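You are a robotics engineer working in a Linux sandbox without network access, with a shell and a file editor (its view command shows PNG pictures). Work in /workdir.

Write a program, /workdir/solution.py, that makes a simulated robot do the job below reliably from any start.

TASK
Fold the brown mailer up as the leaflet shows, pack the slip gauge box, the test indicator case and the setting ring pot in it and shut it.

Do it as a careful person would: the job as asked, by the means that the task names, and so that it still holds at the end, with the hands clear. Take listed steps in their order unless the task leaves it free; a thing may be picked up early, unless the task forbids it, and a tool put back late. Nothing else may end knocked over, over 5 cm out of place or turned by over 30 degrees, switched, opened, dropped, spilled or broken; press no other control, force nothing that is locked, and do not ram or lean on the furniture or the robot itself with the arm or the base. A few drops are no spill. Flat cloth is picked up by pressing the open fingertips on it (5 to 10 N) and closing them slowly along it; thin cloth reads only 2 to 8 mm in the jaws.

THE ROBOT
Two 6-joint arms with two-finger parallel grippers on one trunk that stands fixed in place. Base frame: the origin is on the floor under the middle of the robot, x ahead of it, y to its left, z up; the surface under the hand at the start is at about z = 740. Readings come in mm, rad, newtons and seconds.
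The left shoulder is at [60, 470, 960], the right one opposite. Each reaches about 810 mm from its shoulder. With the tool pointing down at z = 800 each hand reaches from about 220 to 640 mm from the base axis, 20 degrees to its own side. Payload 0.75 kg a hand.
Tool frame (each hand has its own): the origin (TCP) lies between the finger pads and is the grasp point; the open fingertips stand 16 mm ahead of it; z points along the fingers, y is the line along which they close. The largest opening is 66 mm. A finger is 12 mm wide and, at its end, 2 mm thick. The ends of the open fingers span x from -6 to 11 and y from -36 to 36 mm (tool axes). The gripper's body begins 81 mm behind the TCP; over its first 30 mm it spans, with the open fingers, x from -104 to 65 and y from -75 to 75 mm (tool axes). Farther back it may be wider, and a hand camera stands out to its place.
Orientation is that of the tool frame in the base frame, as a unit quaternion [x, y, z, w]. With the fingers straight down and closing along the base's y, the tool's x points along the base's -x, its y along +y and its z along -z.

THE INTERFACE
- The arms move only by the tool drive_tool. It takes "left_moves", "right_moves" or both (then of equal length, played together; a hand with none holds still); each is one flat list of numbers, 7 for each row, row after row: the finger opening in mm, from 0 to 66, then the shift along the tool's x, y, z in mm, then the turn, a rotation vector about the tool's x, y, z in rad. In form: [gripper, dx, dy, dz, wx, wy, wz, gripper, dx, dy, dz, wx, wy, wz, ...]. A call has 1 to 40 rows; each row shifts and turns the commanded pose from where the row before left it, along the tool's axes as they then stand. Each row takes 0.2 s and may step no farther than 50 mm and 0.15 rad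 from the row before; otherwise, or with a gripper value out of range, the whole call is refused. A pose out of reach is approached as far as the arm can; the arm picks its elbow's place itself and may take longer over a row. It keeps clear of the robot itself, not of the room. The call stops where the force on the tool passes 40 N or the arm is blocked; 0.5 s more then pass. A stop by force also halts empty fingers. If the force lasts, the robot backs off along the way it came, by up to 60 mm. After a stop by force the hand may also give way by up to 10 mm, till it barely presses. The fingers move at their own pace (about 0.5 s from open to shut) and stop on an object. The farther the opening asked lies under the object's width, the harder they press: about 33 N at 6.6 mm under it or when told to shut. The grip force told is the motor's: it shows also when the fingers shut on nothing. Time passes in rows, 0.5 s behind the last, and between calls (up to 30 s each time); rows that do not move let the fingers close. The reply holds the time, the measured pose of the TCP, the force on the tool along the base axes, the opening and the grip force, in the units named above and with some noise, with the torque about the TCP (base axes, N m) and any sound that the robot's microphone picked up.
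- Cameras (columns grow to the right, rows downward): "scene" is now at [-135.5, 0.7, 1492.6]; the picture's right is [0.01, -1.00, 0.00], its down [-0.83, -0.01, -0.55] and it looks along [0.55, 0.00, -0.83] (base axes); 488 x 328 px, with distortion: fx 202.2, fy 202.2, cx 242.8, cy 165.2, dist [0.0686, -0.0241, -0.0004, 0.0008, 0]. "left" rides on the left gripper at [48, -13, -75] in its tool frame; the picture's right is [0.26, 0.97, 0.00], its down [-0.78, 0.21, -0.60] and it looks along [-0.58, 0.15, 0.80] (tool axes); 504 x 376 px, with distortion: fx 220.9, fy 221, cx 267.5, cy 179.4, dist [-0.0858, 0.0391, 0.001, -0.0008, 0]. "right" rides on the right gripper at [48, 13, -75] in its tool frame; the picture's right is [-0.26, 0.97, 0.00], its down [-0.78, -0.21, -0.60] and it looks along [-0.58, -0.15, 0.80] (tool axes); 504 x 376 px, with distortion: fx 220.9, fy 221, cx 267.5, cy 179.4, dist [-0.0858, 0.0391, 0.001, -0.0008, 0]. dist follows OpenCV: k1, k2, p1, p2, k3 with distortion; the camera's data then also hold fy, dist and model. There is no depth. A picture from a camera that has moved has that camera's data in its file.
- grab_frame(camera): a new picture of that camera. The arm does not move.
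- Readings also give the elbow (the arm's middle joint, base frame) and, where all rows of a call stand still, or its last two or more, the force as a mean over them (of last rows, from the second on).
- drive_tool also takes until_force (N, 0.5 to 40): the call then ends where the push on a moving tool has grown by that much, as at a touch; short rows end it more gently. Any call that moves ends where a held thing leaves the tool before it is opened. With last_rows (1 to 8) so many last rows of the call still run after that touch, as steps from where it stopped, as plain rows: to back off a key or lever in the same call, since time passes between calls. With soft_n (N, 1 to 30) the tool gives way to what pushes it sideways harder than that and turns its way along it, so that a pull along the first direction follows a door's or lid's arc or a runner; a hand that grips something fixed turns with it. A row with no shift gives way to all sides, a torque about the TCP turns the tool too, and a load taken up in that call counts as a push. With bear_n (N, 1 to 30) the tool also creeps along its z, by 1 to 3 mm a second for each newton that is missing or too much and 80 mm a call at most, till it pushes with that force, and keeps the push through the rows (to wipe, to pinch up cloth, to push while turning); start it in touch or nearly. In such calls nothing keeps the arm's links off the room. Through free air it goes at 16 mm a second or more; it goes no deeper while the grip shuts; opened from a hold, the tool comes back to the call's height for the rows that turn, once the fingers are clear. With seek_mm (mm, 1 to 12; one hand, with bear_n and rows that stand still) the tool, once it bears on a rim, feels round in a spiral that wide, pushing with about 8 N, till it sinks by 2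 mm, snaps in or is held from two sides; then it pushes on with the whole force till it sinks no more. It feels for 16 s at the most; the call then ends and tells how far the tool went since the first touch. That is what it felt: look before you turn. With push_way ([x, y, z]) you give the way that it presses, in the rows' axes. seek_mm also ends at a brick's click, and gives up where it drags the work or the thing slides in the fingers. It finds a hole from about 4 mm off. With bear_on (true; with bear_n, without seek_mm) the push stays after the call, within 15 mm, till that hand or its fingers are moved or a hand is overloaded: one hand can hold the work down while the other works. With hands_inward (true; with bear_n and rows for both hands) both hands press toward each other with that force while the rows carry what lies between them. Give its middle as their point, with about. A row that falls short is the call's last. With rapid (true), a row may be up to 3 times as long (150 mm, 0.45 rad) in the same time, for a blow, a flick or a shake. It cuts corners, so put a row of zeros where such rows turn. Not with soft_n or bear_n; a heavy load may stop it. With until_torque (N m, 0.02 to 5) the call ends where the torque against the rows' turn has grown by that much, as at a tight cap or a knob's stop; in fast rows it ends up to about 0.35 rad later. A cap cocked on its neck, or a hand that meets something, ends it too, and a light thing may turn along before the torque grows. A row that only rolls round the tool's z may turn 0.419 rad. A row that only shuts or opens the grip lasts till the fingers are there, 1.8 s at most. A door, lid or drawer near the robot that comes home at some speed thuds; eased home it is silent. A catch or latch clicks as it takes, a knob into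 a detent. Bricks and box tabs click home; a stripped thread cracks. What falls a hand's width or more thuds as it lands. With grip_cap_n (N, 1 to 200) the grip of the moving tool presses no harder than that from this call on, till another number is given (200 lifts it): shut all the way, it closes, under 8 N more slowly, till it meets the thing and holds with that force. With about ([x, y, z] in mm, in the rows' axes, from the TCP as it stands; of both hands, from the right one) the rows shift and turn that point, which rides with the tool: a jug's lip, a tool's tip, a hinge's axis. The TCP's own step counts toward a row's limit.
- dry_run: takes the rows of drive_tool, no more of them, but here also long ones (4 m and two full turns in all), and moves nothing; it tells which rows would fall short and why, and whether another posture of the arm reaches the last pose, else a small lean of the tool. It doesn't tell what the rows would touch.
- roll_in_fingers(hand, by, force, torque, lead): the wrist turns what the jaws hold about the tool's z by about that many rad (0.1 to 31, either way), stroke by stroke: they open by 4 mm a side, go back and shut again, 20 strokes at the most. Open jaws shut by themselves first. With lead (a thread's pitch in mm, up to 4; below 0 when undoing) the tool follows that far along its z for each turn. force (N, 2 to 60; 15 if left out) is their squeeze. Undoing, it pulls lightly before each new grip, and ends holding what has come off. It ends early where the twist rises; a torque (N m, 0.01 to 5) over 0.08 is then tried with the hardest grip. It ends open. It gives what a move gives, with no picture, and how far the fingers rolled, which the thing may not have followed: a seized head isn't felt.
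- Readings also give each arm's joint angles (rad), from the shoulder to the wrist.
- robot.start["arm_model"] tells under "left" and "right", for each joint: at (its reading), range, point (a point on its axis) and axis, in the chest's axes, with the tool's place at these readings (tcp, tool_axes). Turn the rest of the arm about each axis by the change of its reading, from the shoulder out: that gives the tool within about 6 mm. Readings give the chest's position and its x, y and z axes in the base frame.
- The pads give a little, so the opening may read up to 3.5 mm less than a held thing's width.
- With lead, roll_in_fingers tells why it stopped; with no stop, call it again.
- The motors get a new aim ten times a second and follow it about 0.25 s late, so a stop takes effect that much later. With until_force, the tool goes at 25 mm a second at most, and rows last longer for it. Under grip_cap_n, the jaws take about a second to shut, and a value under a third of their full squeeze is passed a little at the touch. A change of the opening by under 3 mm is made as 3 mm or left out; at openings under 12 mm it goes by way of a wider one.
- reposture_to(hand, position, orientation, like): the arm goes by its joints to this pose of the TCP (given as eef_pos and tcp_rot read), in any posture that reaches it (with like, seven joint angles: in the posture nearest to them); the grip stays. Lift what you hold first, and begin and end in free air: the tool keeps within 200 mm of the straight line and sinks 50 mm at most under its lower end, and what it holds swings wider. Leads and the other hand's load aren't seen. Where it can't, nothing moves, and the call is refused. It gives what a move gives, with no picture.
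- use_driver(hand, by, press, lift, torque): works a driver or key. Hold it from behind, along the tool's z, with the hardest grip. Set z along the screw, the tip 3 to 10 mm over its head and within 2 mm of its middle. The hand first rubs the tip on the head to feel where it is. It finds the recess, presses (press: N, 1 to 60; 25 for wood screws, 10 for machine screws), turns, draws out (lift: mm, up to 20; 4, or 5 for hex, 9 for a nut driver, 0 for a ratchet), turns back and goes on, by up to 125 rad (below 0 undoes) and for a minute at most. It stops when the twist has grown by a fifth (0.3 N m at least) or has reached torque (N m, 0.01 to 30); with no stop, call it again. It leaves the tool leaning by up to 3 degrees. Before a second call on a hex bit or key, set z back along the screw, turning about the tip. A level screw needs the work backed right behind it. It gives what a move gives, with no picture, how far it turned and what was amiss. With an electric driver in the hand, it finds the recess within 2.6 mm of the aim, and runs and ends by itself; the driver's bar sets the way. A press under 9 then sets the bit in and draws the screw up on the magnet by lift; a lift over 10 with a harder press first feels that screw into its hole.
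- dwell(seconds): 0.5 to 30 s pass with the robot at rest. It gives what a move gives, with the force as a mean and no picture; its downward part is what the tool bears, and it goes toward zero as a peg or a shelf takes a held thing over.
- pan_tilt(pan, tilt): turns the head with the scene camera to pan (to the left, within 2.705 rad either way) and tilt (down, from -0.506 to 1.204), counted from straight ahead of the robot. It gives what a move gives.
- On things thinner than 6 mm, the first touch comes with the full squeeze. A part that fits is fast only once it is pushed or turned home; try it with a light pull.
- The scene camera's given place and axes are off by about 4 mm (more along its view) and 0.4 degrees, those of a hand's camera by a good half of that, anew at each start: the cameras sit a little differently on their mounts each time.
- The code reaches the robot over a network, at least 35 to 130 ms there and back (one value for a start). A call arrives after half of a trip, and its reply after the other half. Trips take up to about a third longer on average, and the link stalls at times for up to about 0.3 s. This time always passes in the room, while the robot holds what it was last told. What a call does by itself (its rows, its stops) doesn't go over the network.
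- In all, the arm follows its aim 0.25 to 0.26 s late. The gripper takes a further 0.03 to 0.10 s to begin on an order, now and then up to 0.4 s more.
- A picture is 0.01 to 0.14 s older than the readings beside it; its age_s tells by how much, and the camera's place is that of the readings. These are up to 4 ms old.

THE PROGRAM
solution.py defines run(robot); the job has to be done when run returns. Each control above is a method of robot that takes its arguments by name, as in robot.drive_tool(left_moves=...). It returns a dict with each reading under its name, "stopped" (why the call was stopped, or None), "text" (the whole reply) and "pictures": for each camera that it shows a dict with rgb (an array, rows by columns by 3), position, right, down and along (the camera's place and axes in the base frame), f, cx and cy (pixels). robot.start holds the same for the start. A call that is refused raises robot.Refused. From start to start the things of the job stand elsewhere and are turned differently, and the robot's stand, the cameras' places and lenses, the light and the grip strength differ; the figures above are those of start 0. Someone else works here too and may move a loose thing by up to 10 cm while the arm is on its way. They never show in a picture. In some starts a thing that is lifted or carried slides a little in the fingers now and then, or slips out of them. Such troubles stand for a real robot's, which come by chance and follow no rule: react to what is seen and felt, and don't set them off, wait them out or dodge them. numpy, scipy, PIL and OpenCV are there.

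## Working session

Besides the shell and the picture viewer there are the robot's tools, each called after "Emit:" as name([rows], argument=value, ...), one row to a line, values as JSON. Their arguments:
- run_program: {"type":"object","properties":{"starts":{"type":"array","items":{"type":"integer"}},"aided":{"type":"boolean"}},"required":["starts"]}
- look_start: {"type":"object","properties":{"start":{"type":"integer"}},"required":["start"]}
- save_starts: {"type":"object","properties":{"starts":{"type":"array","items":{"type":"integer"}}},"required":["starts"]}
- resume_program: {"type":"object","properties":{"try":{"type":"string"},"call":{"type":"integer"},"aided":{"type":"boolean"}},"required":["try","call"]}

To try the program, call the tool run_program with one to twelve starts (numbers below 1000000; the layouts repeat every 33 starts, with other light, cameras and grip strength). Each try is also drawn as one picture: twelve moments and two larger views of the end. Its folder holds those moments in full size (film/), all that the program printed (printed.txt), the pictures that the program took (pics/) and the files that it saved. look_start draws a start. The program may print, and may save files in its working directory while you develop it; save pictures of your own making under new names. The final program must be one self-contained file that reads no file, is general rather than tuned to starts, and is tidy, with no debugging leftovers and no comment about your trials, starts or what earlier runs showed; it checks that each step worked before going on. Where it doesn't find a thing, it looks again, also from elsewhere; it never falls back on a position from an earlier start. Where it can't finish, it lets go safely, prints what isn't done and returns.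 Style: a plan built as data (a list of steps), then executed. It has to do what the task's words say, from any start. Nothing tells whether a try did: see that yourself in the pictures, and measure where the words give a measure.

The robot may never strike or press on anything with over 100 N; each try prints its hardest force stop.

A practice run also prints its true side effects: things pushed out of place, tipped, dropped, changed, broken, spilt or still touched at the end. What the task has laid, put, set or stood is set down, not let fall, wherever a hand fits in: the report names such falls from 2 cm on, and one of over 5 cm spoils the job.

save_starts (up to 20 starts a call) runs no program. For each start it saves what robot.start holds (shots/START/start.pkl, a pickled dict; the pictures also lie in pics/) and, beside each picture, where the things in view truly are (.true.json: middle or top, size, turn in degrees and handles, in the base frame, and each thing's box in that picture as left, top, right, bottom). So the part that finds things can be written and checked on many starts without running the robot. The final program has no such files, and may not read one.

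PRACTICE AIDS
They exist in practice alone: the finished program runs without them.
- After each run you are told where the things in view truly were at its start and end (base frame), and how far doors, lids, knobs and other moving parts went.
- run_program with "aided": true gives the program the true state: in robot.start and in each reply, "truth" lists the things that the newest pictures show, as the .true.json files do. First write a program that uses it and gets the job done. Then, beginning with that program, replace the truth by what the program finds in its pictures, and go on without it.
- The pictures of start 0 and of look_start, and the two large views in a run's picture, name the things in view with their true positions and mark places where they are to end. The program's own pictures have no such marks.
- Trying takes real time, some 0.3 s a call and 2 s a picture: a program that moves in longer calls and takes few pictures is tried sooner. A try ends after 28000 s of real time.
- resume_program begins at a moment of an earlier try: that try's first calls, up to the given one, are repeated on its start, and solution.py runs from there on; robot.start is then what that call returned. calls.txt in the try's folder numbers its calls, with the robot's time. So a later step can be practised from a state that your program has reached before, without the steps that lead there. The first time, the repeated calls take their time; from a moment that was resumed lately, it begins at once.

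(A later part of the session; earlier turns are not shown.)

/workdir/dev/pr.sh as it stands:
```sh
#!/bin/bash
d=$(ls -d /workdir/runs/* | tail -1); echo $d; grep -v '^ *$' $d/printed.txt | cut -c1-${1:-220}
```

Emit:
run_program(starts=[24], aided=true)

```text
start 24: the program ran to its end; ended at 52 s after 33 calls; force stops 0; side effects: parcel is still touched; picture: runs/013_start24/film.png
truly, at the start (base frame, mm): brown mailer middle [348.0, -96.0, 741.0], turned -87.0 degrees; slip gauge box middle [553.0, 241.0, 754.0], turned -89.0 degrees; brown mailer inside top [352.0, -96.0, 743.0], turned -87.0 degrees; test indicator case middle [473.0, 246.0, 754.0], turned -98.0 degrees; setting ring pot middle [395.0, 250.0, 754.0], turned -93.0 degrees; outgoing tray middle [473.0, 246.0, 747.0], turned -93.0 degrees; red banana plug middle [552.0, 345.0, 746.0], turned -90.0 degrees; red banana plug middle [552.0, 385.0, 746.0], turned -90.0 degrees; yellow banana plug middle [552.0, 430.0, 746.0], turned -90.0 degrees; brown mailer front wall middle [265.0, -99.0, 741.0], turned to 0.0 degrees (shut 90.0, open 0.0); brown mailer left front ear middle [261.0, 20.0, 741.0], turned to -0.0 degrees (shut 90.0, open 0.0); brown mailer left outer wall middle [342.0, 29.0, 741.0], turned to -0.0 degrees (shut 90.0, open 0.0); brown mailer left inner wall middle [340.0, 88.0, 741.0], turned to 0.0 degrees (shut 90.0, open 0.0); brown mailer left wall top middle [341.0, 59.0, 741.0], turned to 0.0 degrees (shut 90.0, open 0.0); brown mailer right front ear middle [272.0, -219.0, 741.0], turned to -0.0 degrees (shut 90.0, open 0.0); brown mailer back wall middle [431.0, -92.0, 741.0], turned to -0.0 degrees (shut 90.0, open 0.0)
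truly, at the end (base frame, mm): brown mailer middle [354.0, -104.0, 741.0], turned -87.0 degrees; slip gauge box middle [553.0, 241.0, 754.0], turned -89.0 degrees; brown mailer inside top [358.0, -104.0, 743.0], turned -87.0 degrees; test indicator case middle [473.0, 246.0, 754.0], turned -98.0 degrees; setting ring pot middle [395.0, 250.0, 754.0], turned -93.0 degrees; brown mailer left outer wall middle [347.0, 21.0, 742.0], turned to 0.0 degrees (shut 90.0, open 0.0); brown mailer left back ear middle [429.0, 20.0, 742.0], turned to 0.0 degrees (shut 90.0, open 0.0); brown mailer back wall middle [437.0, -99.0, 741.0], turned to 0.0 degrees (shut 90.0, open 0.0); brown mailer right back ear middle [442.0, -211.0, 759.0], turned to 46.3 degrees (shut 90.0, open 0.0); brown mailer left inner wall middle [343.0, 80.0, 742.0], turned to -0.0 degrees (shut 90.0, open 0.0); brown mailer left front ear middle [265.0, 11.0, 742.0], turned to 0.0 degrees (shut 90.0, open 0.0); brown mailer front wall middle [272.0, -109.0, 742.0], turned to 0.0 degrees (shut 90.0, open 0.0); brown mailer right wall top middle [363.0, -258.0, 742.0], turned to -0.0 degrees (shut 90.0, open 0.0); brown mailer right outer wall middle [362.0, -229.0, 742.0], turned to 0.0 degrees (shut 90.0, open 0.0); brown mailer right inner wall middle [365.0, -288.0, 742.0], turned to -0.0 degrees (shut 90.0, open 0.0); brown mailer left lid wing middle [513.0, 12.0, 742.0], turned to 0.0 degrees (shut 90.0, open 0.0)
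truly, parts that move: brown mailer front wall turns from 90 (shut) to 0 (open) degrees: 0 at the start, 0 to 0 on the way, 0 at the end; brown mailer left front ear turns from 90 (shut) to 0 (open) degrees: -0 at the start, -0 to -0 on the way, 0 at the end; brown mailer left outer wall turns from 90 (shut) to 0 (open) degrees: -0 at the start, -0 to -0 on the way, 0 at the end; brown mailer left inner wall turns from 90 (shut) to 0 (open) degrees: 0 at the start, 0 to 0 on the way, -0 at the end; brown mailer left wall top turns from 90 (shut) to 0 (open) degrees: 0 at the start, 0 to 0 on the way, -0 at the end; brown mailer right front ear turns from 90 (shut) to 0 (open) degrees: -0 at the start, -0 to -0 on the way, -0 at the end; brown mailer back wall turns from 90 (shut) to 0 (open) degrees: -0 at the start, -0 to -0 on the way, 0 at the end; brown mailer right back ear turns from 90 (shut) to 0 (open) degrees: 0 at the start, 0 to 93.1 on the way, 46.3 at the end
```

```bash
cd /workdir; dev/pr.sh; dev/mont.py - 4 0.7
```

```text
/workdir/runs/013_start24
  3 far     l [-60.2  22.5 119.8] e[-0.2 -2.5 -0.2] F[-3.7 -2.2  0.6] g0.0 box[ 0.3 -0. ] 0 t0  
  3 far     r [171.3  80.9 119.7] e[ 1.3  0.9 -0.3] F[ 0.6 -0.2  2.1] g44.9 box[ 0.3 -0. ] 0 t0  
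  4 pre     l [-54.   26.7   2.6] e[ 6.   1.7 12.6] F[-6.9 -3.9 12.2] g0.0 box[6.4 2.7] -1 t0  
  6 above   r [143.4  74.9  17.3] e[0.7 0.9 1.1] F[ 0.9 -2.4  1. ] g44.9 box[0. 0.] 0 t0  
  7 near    r [148.4  76.7   5.9] e[-1.4  0.7  0.6] F[0.1 0.8 2.4] g44.9 box[0. 0.] 0 t0  
  8 down    r [150.1  76.1  -0.1] e[0.7 0.1 1.3] F[ 2.2 -4.6  5.7] g45.2 box[0. 0.] 0 t0  
  9 push    r [148.1  76.8   0.3] e[10.2  0.8  0.3] F[ 5.8 -7.1  7.5] g45.6 box[ 1. -0.] 0 t0  
 10 a15     r [146.1  78.4   9.2] e[ 9.5  2.4 -3.5] F[ 2.7 -0.1 -3.1] g45.6 box[1. 1.] 1 t0 rbe=10 
 11 a30     r [142.8  78.6  20.6] e[10.5  2.6 -2.4] F[ 2.8 -0.3 -2.1] g45.6 box[1. 1.] 1 t0 rbe=23 
 12 a45     r [126.9  76.4  31.2] e[ 1.5  0.4 -0.7] F[ 0.   0.  -2.3] g44.9 box[1.1 2. ] 1 t0 rbe=9 
 14 off     r [166.   77.1  58.2] e[ 2.1  1.1 -1.2] F[-2.4  3.5 -1.8] g44.9 box[1.1 2. ] 1 t0 rbe=9 
 15 5s      r [166.6  75.4  58.7] e[ 2.6 -0.6 -0.6] F[-1.2  3.  -1.8] g44.9 box[2.1 1.9] 1 t0 rbe=9 
 18 above   r [150.4  71.2  15.7] e[ 1.2 -0.3 -0.6] F[ 1.5 -2.5  1.1] g44.9 box[0. 0.] 0 t0 rbe=9 
 19 near    r [150.   76.6   4.4] e[ 0.1  0.6 -0.9] F[ 0.7 -2.8  1.7] g44.9 box[0. 0.] 0 t0 rbe=9 
 20 down    r [148.9  80.    1.2] e[-0.5  4.   2.6] F[ 0.5 -0.5  1.5] g44.9 box[0. 0.] 0 t0 rbe=9 
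 21 push    r [143.6  77.1  -0. ] e[ 5.7  1.1 -0. ] F[ 3.4 -4.6  2.3] g45.2 box[0. 0.] 0 t0 rbe=9 
 22 a15     r [140.6  77.6  13.1] e[4.1 1.6 0.4] F[-0.1  1.2 -3. ] g45.2 box[0. 0.] 0 t0 rbe=24 
 23 a30     r [136.9  76.4  22. ] e[ 4.7  0.4 -1. ] F[ 0.8  0.9 -3.4] g45.2 box[0. 0.] 0 t0 rbe=34 
 24 a45     r [130.   75.9  31.7] e[ 4.6 -0.1 -0.2] F[ 0.5  0.2 -2.8] g45.2 box[0. 0.] 0 t0 rbe=46 
 25 a60     r [121.4  76.5  38.4] e[ 4.9  0.5 -0.4] F[ 0.2  1.  -1.7] g45.2 box[0. 0.] 0 t0 rbe=58 
 26 a75     r [111.5  76.9  43.3] e[5.4 0.9 0.2] F[ 3.1 -2.8  2. ] g45.2 box[0. 0.] 0 t0 rbe=70 
 28 100     r [93.5 77.  35.9] e[ 4.6  1.  -0. ] F[ 2.9 -3.3  1.1] g45.2 box[0. 0.] 0 t0 rbe=93 
 30 back    r [134.5  74.9  48. ] e[ 0.9 -1.1  0.6] F[-1.7  3.6 -2.5] g44.9 box[0. 0.] 0 t0 rbe=46 
 31 off     r [159.8  75.4  91.9] e[ 1.7 -0.6  0.3] F[-0.9  3.9 -1.1] g44.9 box[0. 0.] 0 t0 rbe=46 
 32 5s      r [160.4  74.2  92.3] e[ 2.3 -1.8  0.7] F[-1.3  3.  -1.5] g44.9 box[0. 0.] 0 t0 rbe=46 
```

```bash
cd /workdir; ls; ls dev runs; cat dev/base.py
```

```text
__pycache__
dev
pics
runs
shots
solution.py
start0
dev:
base.py
bot.py
cal24.py
e1.py
e2.py
e3.py
e4.py
flat.py
mk.sh
mont.py
pr.sh
tr.py
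txt.py

runs:
002_start1
004_start0
005_start24
006_start24
007_start24
008_start24
009_start24
010_start24
011_start24
012_start24
012_start5
013_start24
import numpy as np, cv2, pickle, time
from scipy.spatial.transform import Rotation as Rot
np.set_printoptions(precision=1, suppress=True, linewidth=170)
A = np.array
def unit(v):
    v = A(v, float); return v/np.linalg.norm(v)
def rotv(v): return Rot.from_rotvec(v).as_matrix()
def logr(R): return Rot.from_matrix(R).as_rotvec()
def Rx(a): return rotv([a,0,0])
def Ry(a): return rotv([0,a,0])
def Rz(a): return rotv([0,0,a])
def pose(R=None, p=(0,0,0)):
    T = np.eye(4)
    if R is not None: T[:3,:3] = R
    T[:3,3] = p; return T
def inv(T): return pose(T[:3,:3].T, -T[:3,:3].T@T[:3,3])
def app(T, P): return A(P,float)@T[:3,:3].T + T[:3,3]
def frame(z, y):
    z = unit(z); y = A(y,float); y = unit(y - z*(y@z)); return np.column_stack([np.cross(y,z), y, z])
D = np.radians
SIDE = {'left': 1, 'right': -1}
QLO = A([-3.05,-1.815,0.035,-3.05,-1.83,-3.05]); QHI = A([3.05,1.22,3.106,3.05,2.199,3.05])
def chain(hand, q):
    s = SIDE[hand]
    T1 = pose(Rz(-s*q[0]), (60, 470*s, 960))
    T2 = T1@pose(Ry(q[1]))
    T3 = T2@pose(Ry(q[2]), (59.55, 0, 300))
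    T4 = T3@pose(Rz(-s*q[3]), (0,0,200))
    T5 = T4@pose(Ry(q[4]), (0,0,100))
    T6 = T5@pose(Rz(-s*q[5]), (0,0,199.7))
    return [T1,T2,T3,T4,T5,T6]
def fk(hand, q): return chain(hand,q)[-1]
def ik(hand, T, near=None):
    s = SIDE[hand]
    w = T[:3,3] - 199.7*T[:3,2] - A([60,470*s,960])
    yaw = np.arctan2(w[1], w[0]); r = np.hypot(w[0], w[1]); d = np.hypot(r, w[2])
    a, b = np.hypot(59.55,300), 300.
    c = (d*d-a*a-b*b)/(2*a*b)
    if abs(c) > 1: return None
    e = np.arccos(c); off = np.arctan2(59.55,300)
    q2 = np.arctan2(r, w[2]) - np.arctan2(b*np.sin(e), a+b*np.cos(e)) - off
    q3 = e + off
    M = (Rz(yaw)@Ry(q2+q3)).T@T[:3,:3]
    out = []
    for sg in (1,-1):
        q5 = sg*np.arccos(np.clip(M[2,2],-1,1))
        q4 = np.arctan2(sg*M[1,2], sg*M[0,2]); q6 = np.arctan2(sg*M[2,1], -sg*M[2,0])
        out.append(A([-s*yaw, q2, q3, -s*q4, q5, -s*q6]))
    if near is None: return out[0]
    return min(out, key=lambda q: np.abs(q-near).sum())
def qof(r, hand): return np.delete(A(r[hand+'_joint angles'],float), 2)
def Tof(r, hand): return pose(Rot.from_quat(r[hand+'_tcp_rot']).as_matrix(), r[hand+'_eef_pos'])
def interp(T0, T1, t):
    return pose(T0[:3,:3]@rotv(t*logr(T0[:3,:3].T@T1[:3,:3])), T0[:3,3]+(T1[:3,3]-T0[:3,3])*t)
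def look_at(hand, eye, target, up):
    """tool pose that puts the hand camera at eye looking at target; up = direction for the picture's 'down'"""
    s = SIDE[hand]
    C = pose(np.column_stack([[0.26*s,0.97,0],[-0.78,0.21*s,-0.6],[-0.58,0.15*s,0.8]]), (48,-13*s,-75))
    u,_,vt = np.linalg.svd(C[:3,:3]); C[:3,:3] = u@vt
    return pose(frame(A(target,float)-eye, up), eye)@inv(C)
def camT(p):
    u,_,vt = np.linalg.svd(np.column_stack([p['right'],p['down'],p['along']])); return pose(u@vt, p['position'])
def project(p, Pc):
    z = np.maximum(Pc[...,2], 1e-3); x = Pc[...,0]/z; y = Pc[...,1]/z; k1,k2,p1,p2,k3 = p['dist']
    r2 = np.minimum(x*x+y*y, 4); g = 1+r2*(k1+r2*(k2+r2*k3))
    return np.stack([p['f']*(x*g+2*p1*x*y+p2*(r2+2*x*x))+p['cx'], p['fy']*(y*g+p1*(r2+2*y*y)+2*p2*x*y)+p['cy']], -1)
```

```bash
cd /workdir; cat dev/bot.py; cat dev/cal24.py; cat dev/e3.py; cat dev/flat.py; cat dev/mk.sh dev/pr.sh dev/mont.py dev/txt.py dev/tr.py
```

```text
MASS = [0,0.79,0.32,0.41,0.11,0.85]; COM = [(0,0,0),(20,0,200),(0,0,105),(0,0,50),(0,0,45),(-15,0,-100)]
def axes(h, Ts):
    s = SIDE[h]; return A([-s*Ts[0][:3,2],Ts[1][:3,1],Ts[2][:3,1],-s*Ts[3][:3,2],Ts[4][:3,1],-s*Ts[5][:3,2]])
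def grav(h,q):
    Ts = chain(h,q); ax = axes(h,Ts); mc = A([m*app(T,c) for m,T,c in zip(MASS,Ts,COM)])
    M = np.cumsum(MASS[::-1])[::-1]; S = np.cumsum(mc[::-1],0)[::-1]-M[:,None]*A([T[:3,3] for T in Ts])
    return (np.cross(S/1000,[0,0,-9.81])*ax).sum(1)
def lag(h,q,s):
    G = grav(h,q)
    return (A([1.0,0,8,0,0,1.0])+A([0,2.3,0,10,8,40])*G - s*(A([1.7,5,6.4,3.8,4,2.2])+A([0,1.1,0,0,0,0])*np.abs(G)))/1000
TIP = A([3,0,16.])
def tool(p, z, x, tip=TIP):
    z = unit(z); R = frame(z, np.cross(z,x)); return pose(R, A(p,float)-R@tip)
def dirv(az, el): return A([np.cos(D(az))*np.cos(D(el)), np.sin(D(az))*np.cos(D(el)), -np.sin(D(el))])
def lowtip(z,x,g):
    return A([3, -g/2 if (tool([0,0,0],z,x)[:3,:3]@[0,1,0])[2] > 0 else g/2, 16.])
class Bot:
    def __init__(s, robot):
        s.robot = robot; s.r = robot.start; s.log = []; s.n = 0; s.off = OFF; s.B = B0
        s.g = {h: float(np.clip(s.r[h+'_grip_width'],0,66)) for h in SIDE}
        s.truth = {}; s.note(s.r); s.pics = []
        s.s = {h: np.zeros(6) for h in SIDE}; s.trim = {h: np.zeros(6) for h in SIDE}
        s.qd = {h: s.q(h) for h in SIDE}; s.cmd = {h: fk(h,s.qd[h]-lag(h,s.qd[h],0)) for h in SIDE}
    def sync(s,h):
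        T = s.cmd[h]; s.call('reposture_to', hand=h, position=T[:3,3].tolist(), orientation=Rot.from_matrix(T[:3,:3]).as_quat().tolist(), like=np.insert(s.q(h),2,0).tolist())
    def note(s, r):
        for t in r.get('truth') or []: s.truth[t['name'].replace('brown mailer ','')] = t
        s.fresh = [t['name'].replace('brown mailer ','') for t in r.get('truth') or []]
    def q(s,h):
        q = qof(s.r,h); T = fk(h,q); T[:3,3] = s.r[h+'_eef_pos']; q2 = ik(h,T,q)
        return q if q2 is None or np.abs(q2-q).max()>0.006 else q2
    def T(s,h): return fk(h,s.q(h)+s.off[h])
    def goal(s,h): return fk(h,s.qd[h]+s.off[h])
    def F(s,h): return A(s.r.get(h+'_mean force', s.r[h+'_wrist_force']))
    def call(s, name, **k):
        r = getattr(s.robot, name)(**k); s.n += 1; s.note(r)
        if 'left_eef_pos' in r: s.r = r
        s.log.append((s.n, name, k, {a:b for a,b in r.items() if a!='pictures'}, {h:s.cmd[h].copy() for h in SIDE}))
        return r
    def grab(s, cam, tag=''):
        p = s.call('grab_frame', camera=cam)['pictures'][cam]
        p = dict(p, cam=cam, tag=tag, n=s.n, r={a:b for a,b in s.r.items() if a!='pictures'}, truth=dict(s.truth), fresh=s.fresh); s.pics.append(p)
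        return p
    def mv(s, L=None, R=None, gl=None, gr=None, step=34., turn=0.11, settle=0, **k):
        paths = {h: [s.B@T for T in (Ts if isinstance(Ts,list) else [Ts])] for h,Ts in (('left',L),('right',R)) if Ts is not None}
        for h,g in (('left',gl),('right',gr)):
            if g is not None: s.g[h] = g
        n = max(len(p) for p in paths.values()); rows = {h: [] for h in paths}; cur = {h: s.goal(h) for h in paths}; ends = {h: [] for h in paths}
        for h in paths: paths[h] += [paths[h][-1]]*(n-len(paths[h]))
        for i in range(n):
            m = 1
            for h in paths:
                d = inv(cur[h])@paths[h][i]
                m = max(m, int(np.ceil(np.linalg.norm(d[:3,3])/step-1e-6)), int(np.ceil(np.linalg.norm(logr(d[:3,:3]))/turn-1e-6)))
            for h in paths:
                for j in range(m):
                    T = interp(cur[h], paths[h][i], (j+1)/m); q = ik(h,T,s.qd[h])
                    if q is None: raise RuntimeError('unreachable %s %s'%(h,T[:3,3]))
                    q = q-s.off[h]
                    if (q<QLO).any() or (q>QHI).any(): raise RuntimeError('limit %s %s'%(h,np.round(q,2).tolist()))
                    s.s[h] = np.clip(s.s[h]+(q-s.qd[h])/0.0007,-1,1); s.qd[h] = q
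                    Tc = fk(h, q-lag(h,q,s.s[h])+s.trim[h]); d = inv(s.cmd[h])@Tc; s.cmd[h] = Tc
                    rows[h].append([s.g[h], *d[:3,3], *logr(d[:3,:3])]); ends[h].append(Tc)
                cur[h] = paths[h][i]
        for h in paths:
            rows[h] += [[s.g[h],0,0,0,0,0,0]]*settle; ends[h] += [s.cmd[h]]*settle
        N = len(next(iter(rows.values())))
        for i in range(0, N, 40):
            for h in paths: s.cmd[h] = ends[h][min(i+40,N)-1]
            r = s.call('drive_tool', **{h+'_moves': [float(x) for row in rows[h][i:i+40] for x in row] for h in paths}, **k)
            for l in r['text'].split('\n'):
                if 'out of reach' in l: raise RuntimeError(l)
            if r['stopped']:
                print('  stopped:', r['stopped'][:200])
                for h in paths: s.qd[h] = s.q(h); s.cmd[h] = fk(h,s.qd[h]); s.s[h] *= 0
                break
        return r
    def learn(s,h,gain=1.0): s.trim[h] += gain*(s.qd[h]-s.q(h))
    def ang(s): return {''.join(w[0] for w in n.split())+('t' if n=='lid' else ''): (round(t['now']) if abs(t['now'])>5 else t['now']) for n,t in s.truth.items() if 'now' in t and abs(t['now'])>0.25 and n in s.fresh}
    def box(s):
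        t = s.truth['brown mailer']; return pose(Rz(D(t['yaw'])), [*t['centre'][:2], 740])
    def st(b, tag, h, tip=TIP):
        T = inv(b.B)@b.T(h); C = inv(b.B)@b.goal(h); t = b.truth.get('brown mailer'); Bn = inv(b.B)@b.box()
        snd = [l for l in b.r['text'].split('\n') if 'sound' in l or 'hear' in l or 'click' in l]
        print(f"{b.n:3d} {tag:7s} {h[0]} {app(T,tip)} e{app(T,tip)-app(C,tip)} F{b.B[:3,:3].T@b.F(h)} g{b.r[h+'_grip_width']} box{Bn[:2,3]} {np.degrees(logr(Bn[:3,:3])[2]):.0f} t{t['tilt']}", ' '.join(f'{k}={v}' for k,v in b.ang().items()), snd or '')
    def save(s): pickle.dump(dict(log=s.log, pics=s.pics), open('log.pkl','wb'))
def run(robot):
    b = Bot(robot)
    try: main(b)
    except RuntimeError as e: print('ERR',e)
    finally:
        b.save(); print('\n'*3+' '*2500)
OFF = {'left': D(A([0,0.75,-1.09,-0.64,1.55,0.09])), 'right': D(A([0.52,0.12,-0.02,-1.1,-0.35,-2.35]))}
B0 = pose(Rz(D(-87.3)),[348,-95.7,740])
def main(b):
    b.sync('left'); b.sync('right')
    Lz = dirv(-20,62); Lx = [0,-1,0]
    z = dirv(180,78); x = [0,-1,0]; g = 45; low = lowtip(z,x,g)
    b.mv(tool([-60,25,120],Lz,Lx), tool([170,80,120],z,x,low), 0, g); b.st('far','left'); b.st('far','right',low)
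    b.mv([tool([-60,25,15],Lz,Lx),tool([-60,25,-10],Lz,Lx)], None, 0, settle=3); b.st('pre','left')
    R = lambda r,th,zz=z,tip=low: tool([95+r*np.cos(D(th)),76,1.5+r*np.sin(D(th))],zz,x,tip)
    for top in (45,92):
        b.mv(None, [R(70,30),R(57,15)], None, g); b.grab('right'); b.B = b.box(); b.st('above','right',low)
        b.mv(None, R(55,4), step=5); b.st('near','right',low); b.learn('right')
        b.mv(None, R(54.5,-3), step=3); b.st('down','right',low)
        b.mv(None, R(43,-2), step=4); b.st('push','right',low)
        for a0 in range(0,min(top,70),15):
            b.mv(None, [R(43,a) for a in range(a0+3,a0+16,3)]); b.st(f'a{a0+15}','right',low)
        b.grab('right')
        if top>50:
            b.mv(None, [R(48,78),R(35,85),R(35,100)], step=3, settle=1); b.st(f'100','right',low)
            b.grab('right')
            b.mv(None, [R(35,80),R(60,50)], step=3, settle=1); b.st(f'back','right',low)
            b.mv(None, R(110,55)); b.st(f'off','right',low)
        else:
            b.mv(None, R(90,40)); b.st(f'off','right',low)
        b.call('dwell',seconds=5); b.st(f'5s','right',low); b.grab('right')
from scipy.ndimage import map_coordinates
HALF = [(0,-99.3),(4,-100),(7.4,-102.5),(9.6,-106),(10.5,-109.6),(95,-109.6),None,(95,-108),(123,-105.2),(146.4,-92),(146.4,-62),None,(153,-54),(208.5,-51.1),(208.5,-40),None,(208.5,-19),(208.5,19),None,(208.5,40),(208.5,51.1),(153,54),None,(146.4,62),(146.4,92),(123,105.2),(99,107.5),None,(99,115.7),(106,121.4),(114,130),(122,142),(130.5,158),(130.5,197.5),(88,212),None,(82,222),(82,246),(80.5,253),(76.5,259.5),(70.5,263.7),(63,265),(0,265)]
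def edge_points(step=5):
    segs = [(A(a,float),A(b,float)) for a,b in zip(HALF,HALF[1:]) if a and b]
    for y in (-30,30):
        q = [(89.0,y-12.2),(89.0,y+12.2),(93.6,y+12.2),(93.6,y-12.2)]
        segs += [(A(q[i]),A(q[(i+1)%4])) for i in range(4)]
    P,N = [],[]
    for a,b in segs:
        L = np.linalg.norm(b-a); n = max(1,int(L/step)); d = (b-a)/L
        for t in (np.arange(n)+0.5)/n:
            p = a+(b-a)*t
            for s in (1,-1): P.append([s*p[0],p[1],3]); N.append([s*d[1],-d[0],0])
    return A(P),A(N)
EP,EN = edge_points()
def score(p):
    im = p['rgb'].astype(np.float32); g = im.sum(2)/3
    return (im[...,0]-im[...,2]), g
def fit_flat(p, T, P=None, N=None, verbose=False):
    """T: blank -> camera"""
    if P is None: P,N = EP,EN
    s,g = score(p); s = cv2.GaussianBlur(s,(0,0),0.7); H,W = s.shape
    hi = np.percentile(s[s>20],60) if (s>20).any() else 50
    for rng in (28,22,16,12,8,6,4,3,3,3):
        eye = inv(T)[:3,3]; Q = P.copy(); near = ((eye-P)*N).sum(1)>0; Q[near,2] = 0.0
        C = app(T,Q); uv = project(p,C); tg = np.cross([0,0,1],N)
        t2 = project(p,app(T,Q+tg))-uv; n2 = np.c_[t2[:,1],-t2[:,0]]; n2 /= np.linalg.norm(n2,axis=1)[:,None]+1e-9
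        n2 *= np.sign(((project(p,app(T,Q+N))-uv)*n2).sum(1))[:,None]
        k = np.arange(-rng-3,rng+3.01,0.5); S = uv[:,None]+n2[:,None]*k[None,:,None]
        v = map_coordinates(s,[S[...,1],S[...,0]],order=1,cval=np.nan); gv = map_coordinates(g,[S[...,1],S[...,0]],order=1,cval=0)
        d = v[:,:-8]-v[:,8:]; good = (v[:,:-8]>0.5*hi)&(v[:,8:]<-10)&(gv[:,8:]>55)
        d1 = v[:,3:-5]-v[:,5:-3]; kk = k[4:-4]
        w = np.where(good,np.nan_to_num(d1),0)*np.exp(-0.5*(kk/rng)**2); j = w.argmax(1); i = np.arange(len(P))
        ok = (w[i,j]>0)&(C[:,2]>20)&(np.abs(C[:,:2]).max(1)<1.5*C[:,2])
        ww = np.maximum(np.nan_to_num(d1),0)**2*(np.abs(kk[None]-kk[j][:,None])<=2.01); off = (ww*kk).sum(1)/(ww.sum(1)+1e-9)
        if ok.sum()<20: return None
        cols = [project(p,C+np.eye(3)[a]*0.1)-uv for a in range(3)]+[project(p,C+np.cross(np.eye(3)[a],C)*1e-3)-uv for a in range(3)]
        J = np.stack([(c*n2).sum(1) for c in cols],-1)[ok]*[10,10,10,1e3,1e3,1e3]; r = off[ok]; x = np.zeros(6)
        for it in range(8):
            e = r-J@x; wt = 1/(1+(e/max(0.6,rng/4))**2)
            Hh = J.T@(J*wt[:,None]); x = np.linalg.solve(Hh+np.diag([1,1,1,1e4,1e4,1e4])*rng*0.003, J.T@(wt*r))
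        T = pose(rotv(x[3:]),x[:3])@T
    return dict(T=T,n=int(ok.sum()),rms=float(np.median(np.abs(r-J@x))),H=Hh,ok=ok,off=off,uv=uv)
#!/bin/bash
cd /workdir; cat dev/base.py dev/bot.py "$@" > solution.py; python3 -m py_compile solution.py
#!/bin/bash
d=$(ls -d /workdir/runs/* | tail -1); echo $d; grep -v '^ *$' $d/printed.txt | cut -c1-${1:-220}
#!/usr/bin/env python3
"""mont.py RUN [cols] [scale] [sel...] : montage of a run's pictures -> /tmp/m.png"""
import sys,pickle,glob,cv2,numpy as np
run=sorted(glob.glob('/workdir/runs/*'))[-1] if sys.argv[1]=='-' else glob.glob(f'/workdir/runs/{sys.argv[1]}*')[0]
cols=int(sys.argv[2]) if len(sys.argv)>2 else 3
sc=float(sys.argv[3]) if len(sys.argv)>3 else 1
P=pickle.load(open(run+'/log.pkl','rb'))['pics']
idx=list(range(len(P)))
if len(sys.argv)>4:
    idx=[]
    for a in sys.argv[4:]:
        if a in('left','right','scene'): idx+=[i for i,p in enumerate(P) if p['cam']==a]
        elif ':' in a: idx+=eval(f'list(range(len(P)))[{a}]')
        else: idx.append(int(a)%len(P))
ims=[]
for i in idx:
    p=P[i]; im=np.ascontiguousarray(p['rgb'][:,:,::-1])
    if p['cam']=='scene':
        h,w=im.shape[:2]; im=im[h//2-66:h//2+66,w//2-88:w//2+88] if not p.get('full') else im
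    else: im=cv2.rotate(im,cv2.ROTATE_180)
    im=cv2.resize(im,(int(504*sc),int(376*sc)),interpolation=cv2.INTER_CUBIC if sc>=1 else cv2.INTER_AREA)
    cv2.putText(im,f"{i} #{p['n']} {p['cam'][0]} {p['tag']}",(3,16),0,0.55,(0,255,255),2); ims.append(im)
while len(ims)%cols: ims.append(ims[0]*0)
cv2.imwrite('/tmp/m.png',np.vstack([np.hstack(ims[i:i+cols]) for i in range(0,len(ims),cols)]))
#!/usr/bin/env python3
import sys,pickle,glob
run=sorted(glob.glob('/workdir/runs/*'))[-1] if sys.argv[1]=='-' else glob.glob(f'/workdir/runs/{sys.argv[1]}*')[0]
std=('time_s','left_','right_','chest','head pan','right joints','left joints','taken')
for n,name,k,r,c in pickle.load(open(run+'/log.pkl','rb'))['log']:
    x=[l for l in r['text'].split('\n') if l and not l.startswith(std)]
    if x: print(n,name,[s[:int(sys.argv[2]) if len(sys.argv)>2 else 400] for s in x])
import json,glob,pickle,numpy as np
def truth(i):
    T={}
    for f in glob.glob(f'/workdir/shots/{i}/pics/*.true.json'):
        for t in json.load(open(f))['things']:
            T[t['name']]=t
    return T
def start(i):
    return pickle.load(open(f'/workdir/shots/{i}/start.pkl','rb'))
```

```bash
cd /workdir; ls pics start0 start0/pics runs/013_start24 runs/013_start24/* | head -80; cat shots/24/pics/*scene.true.json | head -c 6000
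```

```text
runs/013_start24/calls.txt
runs/013_start24/film.png
runs/013_start24/log.pkl
runs/013_start24/printed.txt
runs/013_start24/solution.py

pics:

runs/013_start24:
calls.txt
film
film.png
log.pkl
pics
printed.txt
solution.py

runs/013_start24/film:
00_0s.png
01_5s.png
02_10s.png
03_10s.png
04_16s.png
05_24s.png
06_29s.png
07_36s.png
08_45s.png
09_45s.png
10_52s.png
11_52s.png

runs/013_start24/pics:
000_left.json
000_left.png
000_right.json
000_right.png
000_scene.json
000_scene.png
007_right.json
007_right.png
016_right.json
016_right.png
020_right.json
020_right.png
022_right.json
022_right.png
033_right.json
033_right.png
035_right.json
035_right.png
041_right.json
041_right.png

start0:
pics

start0/pics:
000_left.json
000_left.png
000_right.json
000_right.png
000_scene.json
000_scene.png
{"time_s": 0.0, "things": [{"name": "brown mailer", "centre": [348.0, -96.0, 741.0], "size": [196.0, 113.0, 3.0], "yaw": -87.0, "tilt": 0, "foot_top_z": [740.0, 743.0], "box": [247, 178, 291, 199]}, {"name": "slip gauge box", "centre": [553.0, 241.0, 754.0], "size": [72.0, 42.0, 20.0], "yaw": -89.0, "tilt": 0, "foot_top_z": [744.0, 764.0], "box": [196, 148, 211, 157]}, {"name": "brown mailer inside", "top": [352.0, -96.0, 743.0], "size": [152.0, 86.0], "yaw": -87.0}, {"name": "test indicator case", "centre": [473.0, 246.0, 754.0], "size": [68.0, 46.0, 21.0], "yaw": -98.0, "tilt": 0, "foot_top_z": [744.0, 765.0], "box": [192, 158, 208, 168]}, {"name": "setting ring pot", "centre": [395.0, 250.0, 754.0], "size": [42.0, 42.0, 21.0], "yaw": -93.0, "tilt": 0, "foot_top_z": [744.0, 765.0], "box": [191, 172, 201, 180]}, {"name": "outgoing tray", "centre": [473.0, 246.0, 747.0], "size": [140.0, 260.0, 14.0], "yaw": -93.0, "tilt": 0, "foot_top_z": [740.0, 754.0], "box": [179, 145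, 218, 187]}, {"name": "red banana plug", "centre": [552.0, 345.0, 746.0], "size": [12.0, 12.0, 46.0], "yaw": -90.0, "tilt": 90, "foot_top_z": [740.0, 752.0]}, {"name": "red banana plug", "centre": [552.0, 385.0, 746.0], "size": [12.0, 12.0, 46.0], "yaw": -90.0, "tilt": 90, "foot_top_z": [740.0, 752.0]}, {"name": "yellow banana plug", "centre": [552.0, 430.0, 746.0], "size": [12.0, 12.0, 46.0], "yaw": -90.0, "tilt": 90, "foot_top_z": [740.0, 752.0]}, {"name": "brown mailer front wall", "centre": [265.0, -99.0, 741.0], "moves": "turns", "axis": [-0.04, 1.0, 0.0], "pivot": [291.0, -98.0, 741.0], "now": 0.0, "shut_open": [90.0, 0.0], "box": [248, 198, 293, 210]}, {"name": "brown mailer left front ear", "centre": [261.0, 20.0, 741.0], "handles": [[264.0, 40.0, 741.0]], "moves": "turns", "axis": [1.0, 0.04, 0.0], "pivot": [260.0, -5.0, 741.0], "now": -0.0, "shut_open": [90.0, 0.0], "box": [236, 199, 248, 209]}, {"name": "brown mailer left outer wall", "centre": [342.0, 29.0, 741.0], "moves": "turns", "axis": [1.0, 0.04, 0.0], "pivot": [343.0, 2.0, 741.0], "now": -0.0, "shut_open": [90.0, 0.0], "box": [235, 178, 248, 199]}, {"name": "brown mailer left inner wall", "centre": [340.0, 88.0, 741.0], "handles": [[339.0, 106.0, 741.0]], "moves": "turns", "axis": [1.0, 0.04, 0.0], "pivot": [341.0, 62.0, 741.0], "now": 0.0, "shut_open": [90.0, 0.0], "box": [222, 179, 235, 198]}, {"name": "brown mailer left wall top", "centre": [341.0, 59.0, 741.0], "moves": "turns", "axis": [1.0, 0.04, 0.0], "pivot": [341.0, 55.0, 741.0], "now": 0.0, "shut_open": [90.0, 0.0], "box": [234, 179, 236, 198]}, {"name": "brown mailer right front ear", "centre": [272.0, -219.0, 741.0], "handles": [[276.0, -238.0, 741.0]], "moves": "turns", "axis": [-1.0, -0.04, 0.0], "pivot": [268.0, -194.0, 741.0], "now": -0.0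, "shut_open": [90.0, 0.0], "box": [290, 199, 304, 210]}, {"name": "brown mailer back wall", "centre": [431.0, -92.0, 741.0], "moves": "turns", "axis": [0.04, -1.0, 0.0], "pivot": [404.0, -93.0, 741.0], "now": -0.0, "shut_open": [90.0, 0.0], "box": [247, 169, 286, 178]}]}
```

View /workdir/runs/013_start24/film.png

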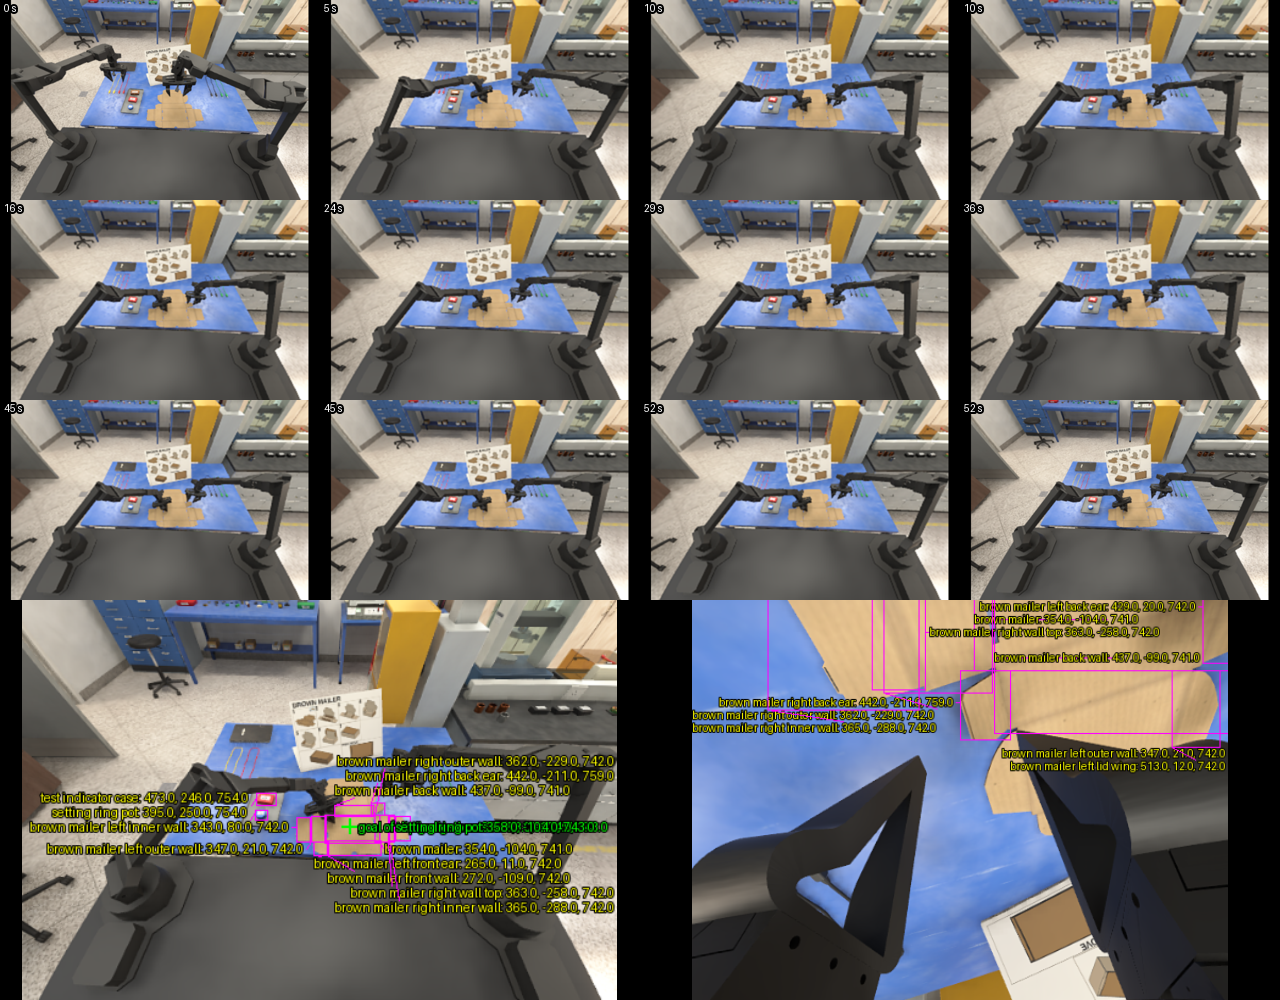

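```bash
cd /workdir; ls runs/002_start1/pics runs/004_start0/pics; ls /tmp/*.png; cat runs/013_start24/printed.txt | grep -v '^ *$' | cut -c1-200
```

```text
runs/002_start1/pics:
000_left.json
000_left.png
000_right.json
000_right.png
000_scene.json
000_scene.png

runs/004_start0/pics:
000_left.json
000_left.png
000_right.json
000_right.png
000_scene.json
000_scene.png
010_right.json
010_right.png
/tmp/a.png
/tmp/avg.png
/tmp/b.png
/tmp/m.png
  3 far     l [-60.2  22.5 119.8] e[-0.2 -2.5 -0.2] F[-3.7 -2.2  0.6] g0.0 box[ 0.3 -0. ] 0 t0  
  3 far     r [171.3  80.9 119.7] e[ 1.3  0.9 -0.3] F[ 0.6 -0.2  2.1] g44.9 box[ 0.3 -0. ] 0 t0  
  4 pre     l [-54.   26.7   2.6] e[ 6.   1.7 12.6] F[-6.9 -3.9 12.2] g0.0 box[6.4 2.7] -1 t0  
  6 above   r [143.4  74.9  17.3] e[0.7 0.9 1.1] F[ 0.9 -2.4  1. ] g44.9 box[0. 0.] 0 t0  
  7 near    r [148.4  76.7   5.9] e[-1.4  0.7  0.6] F[0.1 0.8 2.4] g44.9 box[0. 0.] 0 t0  
  8 down    r [150.1  76.1  -0.1] e[0.7 0.1 1.3] F[ 2.2 -4.6  5.7] g45.2 box[0. 0.] 0 t0  
  9 push    r [148.1  76.8   0.3] e[10.2  0.8  0.3] F[ 5.8 -7.1  7.5] g45.6 box[ 1. -0.] 0 t0  
 10 a15     r [146.1  78.4   9.2] e[ 9.5  2.4 -3.5] F[ 2.7 -0.1 -3.1] g45.6 box[1. 1.] 1 t0 rbe=10 
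 11 a30     r [142.8  78.6  20.6] e[10.5  2.6 -2.4] F[ 2.8 -0.3 -2.1] g45.6 box[1. 1.] 1 t0 rbe=23 
 12 a45     r [126.9  76.4  31.2] e[ 1.5  0.4 -0.7] F[ 0.   0.  -2.3] g44.9 box[1.1 2. ] 1 t0 rbe=9 
 14 off     r [166.   77.1  58.2] e[ 2.1  1.1 -1.2] F[-2.4  3.5 -1.8] g44.9 box[1.1 2. ] 1 t0 rbe=9 
 15 5s      r [166.6  75.4  58.7] e[ 2.6 -0.6 -0.6] F[-1.2  3.  -1.8] g44.9 box[2.1 1.9] 1 t0 rbe=9 
 18 above   r [150.4  71.2  15.7] e[ 1.2 -0.3 -0.6] F[ 1.5 -2.5  1.1] g44.9 box[0. 0.] 0 t0 rbe=9 
 19 near    r [150.   76.6   4.4] e[ 0.1  0.6 -0.9] F[ 0.7 -2.8  1.7] g44.9 box[0. 0.] 0 t0 rbe=9 
 20 down    r [148.9  80.    1.2] e[-0.5  4.   2.6] F[ 0.5 -0.5  1.5] g44.9 box[0. 0.] 0 t0 rbe=9 
 21 push    r [143.6  77.1  -0. ] e[ 5.7  1.1 -0. ] F[ 3.4 -4.6  2.3] g45.2 box[0. 0.] 0 t0 rbe=9 
 22 a15     r [140.6  77.6  13.1] e[4.1 1.6 0.4] F[-0.1  1.2 -3. ] g45.2 box[0. 0.] 0 t0 rbe=24 
 23 a30     r [136.9  76.4  22. ] e[ 4.7  0.4 -1. ] F[ 0.8  0.9 -3.4] g45.2 box[0. 0.] 0 t0 rbe=34 
 24 a45     r [130.   75.9  31.7] e[ 4.6 -0.1 -0.2] F[ 0.5  0.2 -2.8] g45.2 box[0. 0.] 0 t0 rbe=46 
 25 a60     r [121.4  76.5  38.4] e[ 4.9  0.5 -0.4] F[ 0.2  1.  -1.7] g45.2 box[0. 0.] 0 t0 rbe=58 
 26 a75     r [111.5  76.9  43.3] e[5.4 0.9 0.2] F[ 3.1 -2.8  2. ] g45.2 box[0. 0.] 0 t0 rbe=70 
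 28 100     r [93.5 77.  35.9] e[ 4.6  1.  -0. ] F[ 2.9 -3.3  1.1] g45.2 box[0. 0.] 0 t0 rbe=93 
 30 back    r [134.5  74.9  48. ] e[ 0.9 -1.1  0.6] F[-1.7  3.6 -2.5] g44.9 box[0. 0.] 0 t0 rbe=46 
 31 off     r [159.8  75.4  91.9] e[ 1.7 -0.6  0.3] F[-0.9  3.9 -1.1] g44.9 box[0. 0.] 0 t0 rbe=46 
 32 5s      r [160.4  74.2  92.3] e[ 2.3 -1.8  0.7] F[-1.3  3.  -1.5] g44.9 box[0. 0.] 0 t0 rbe=46 
```

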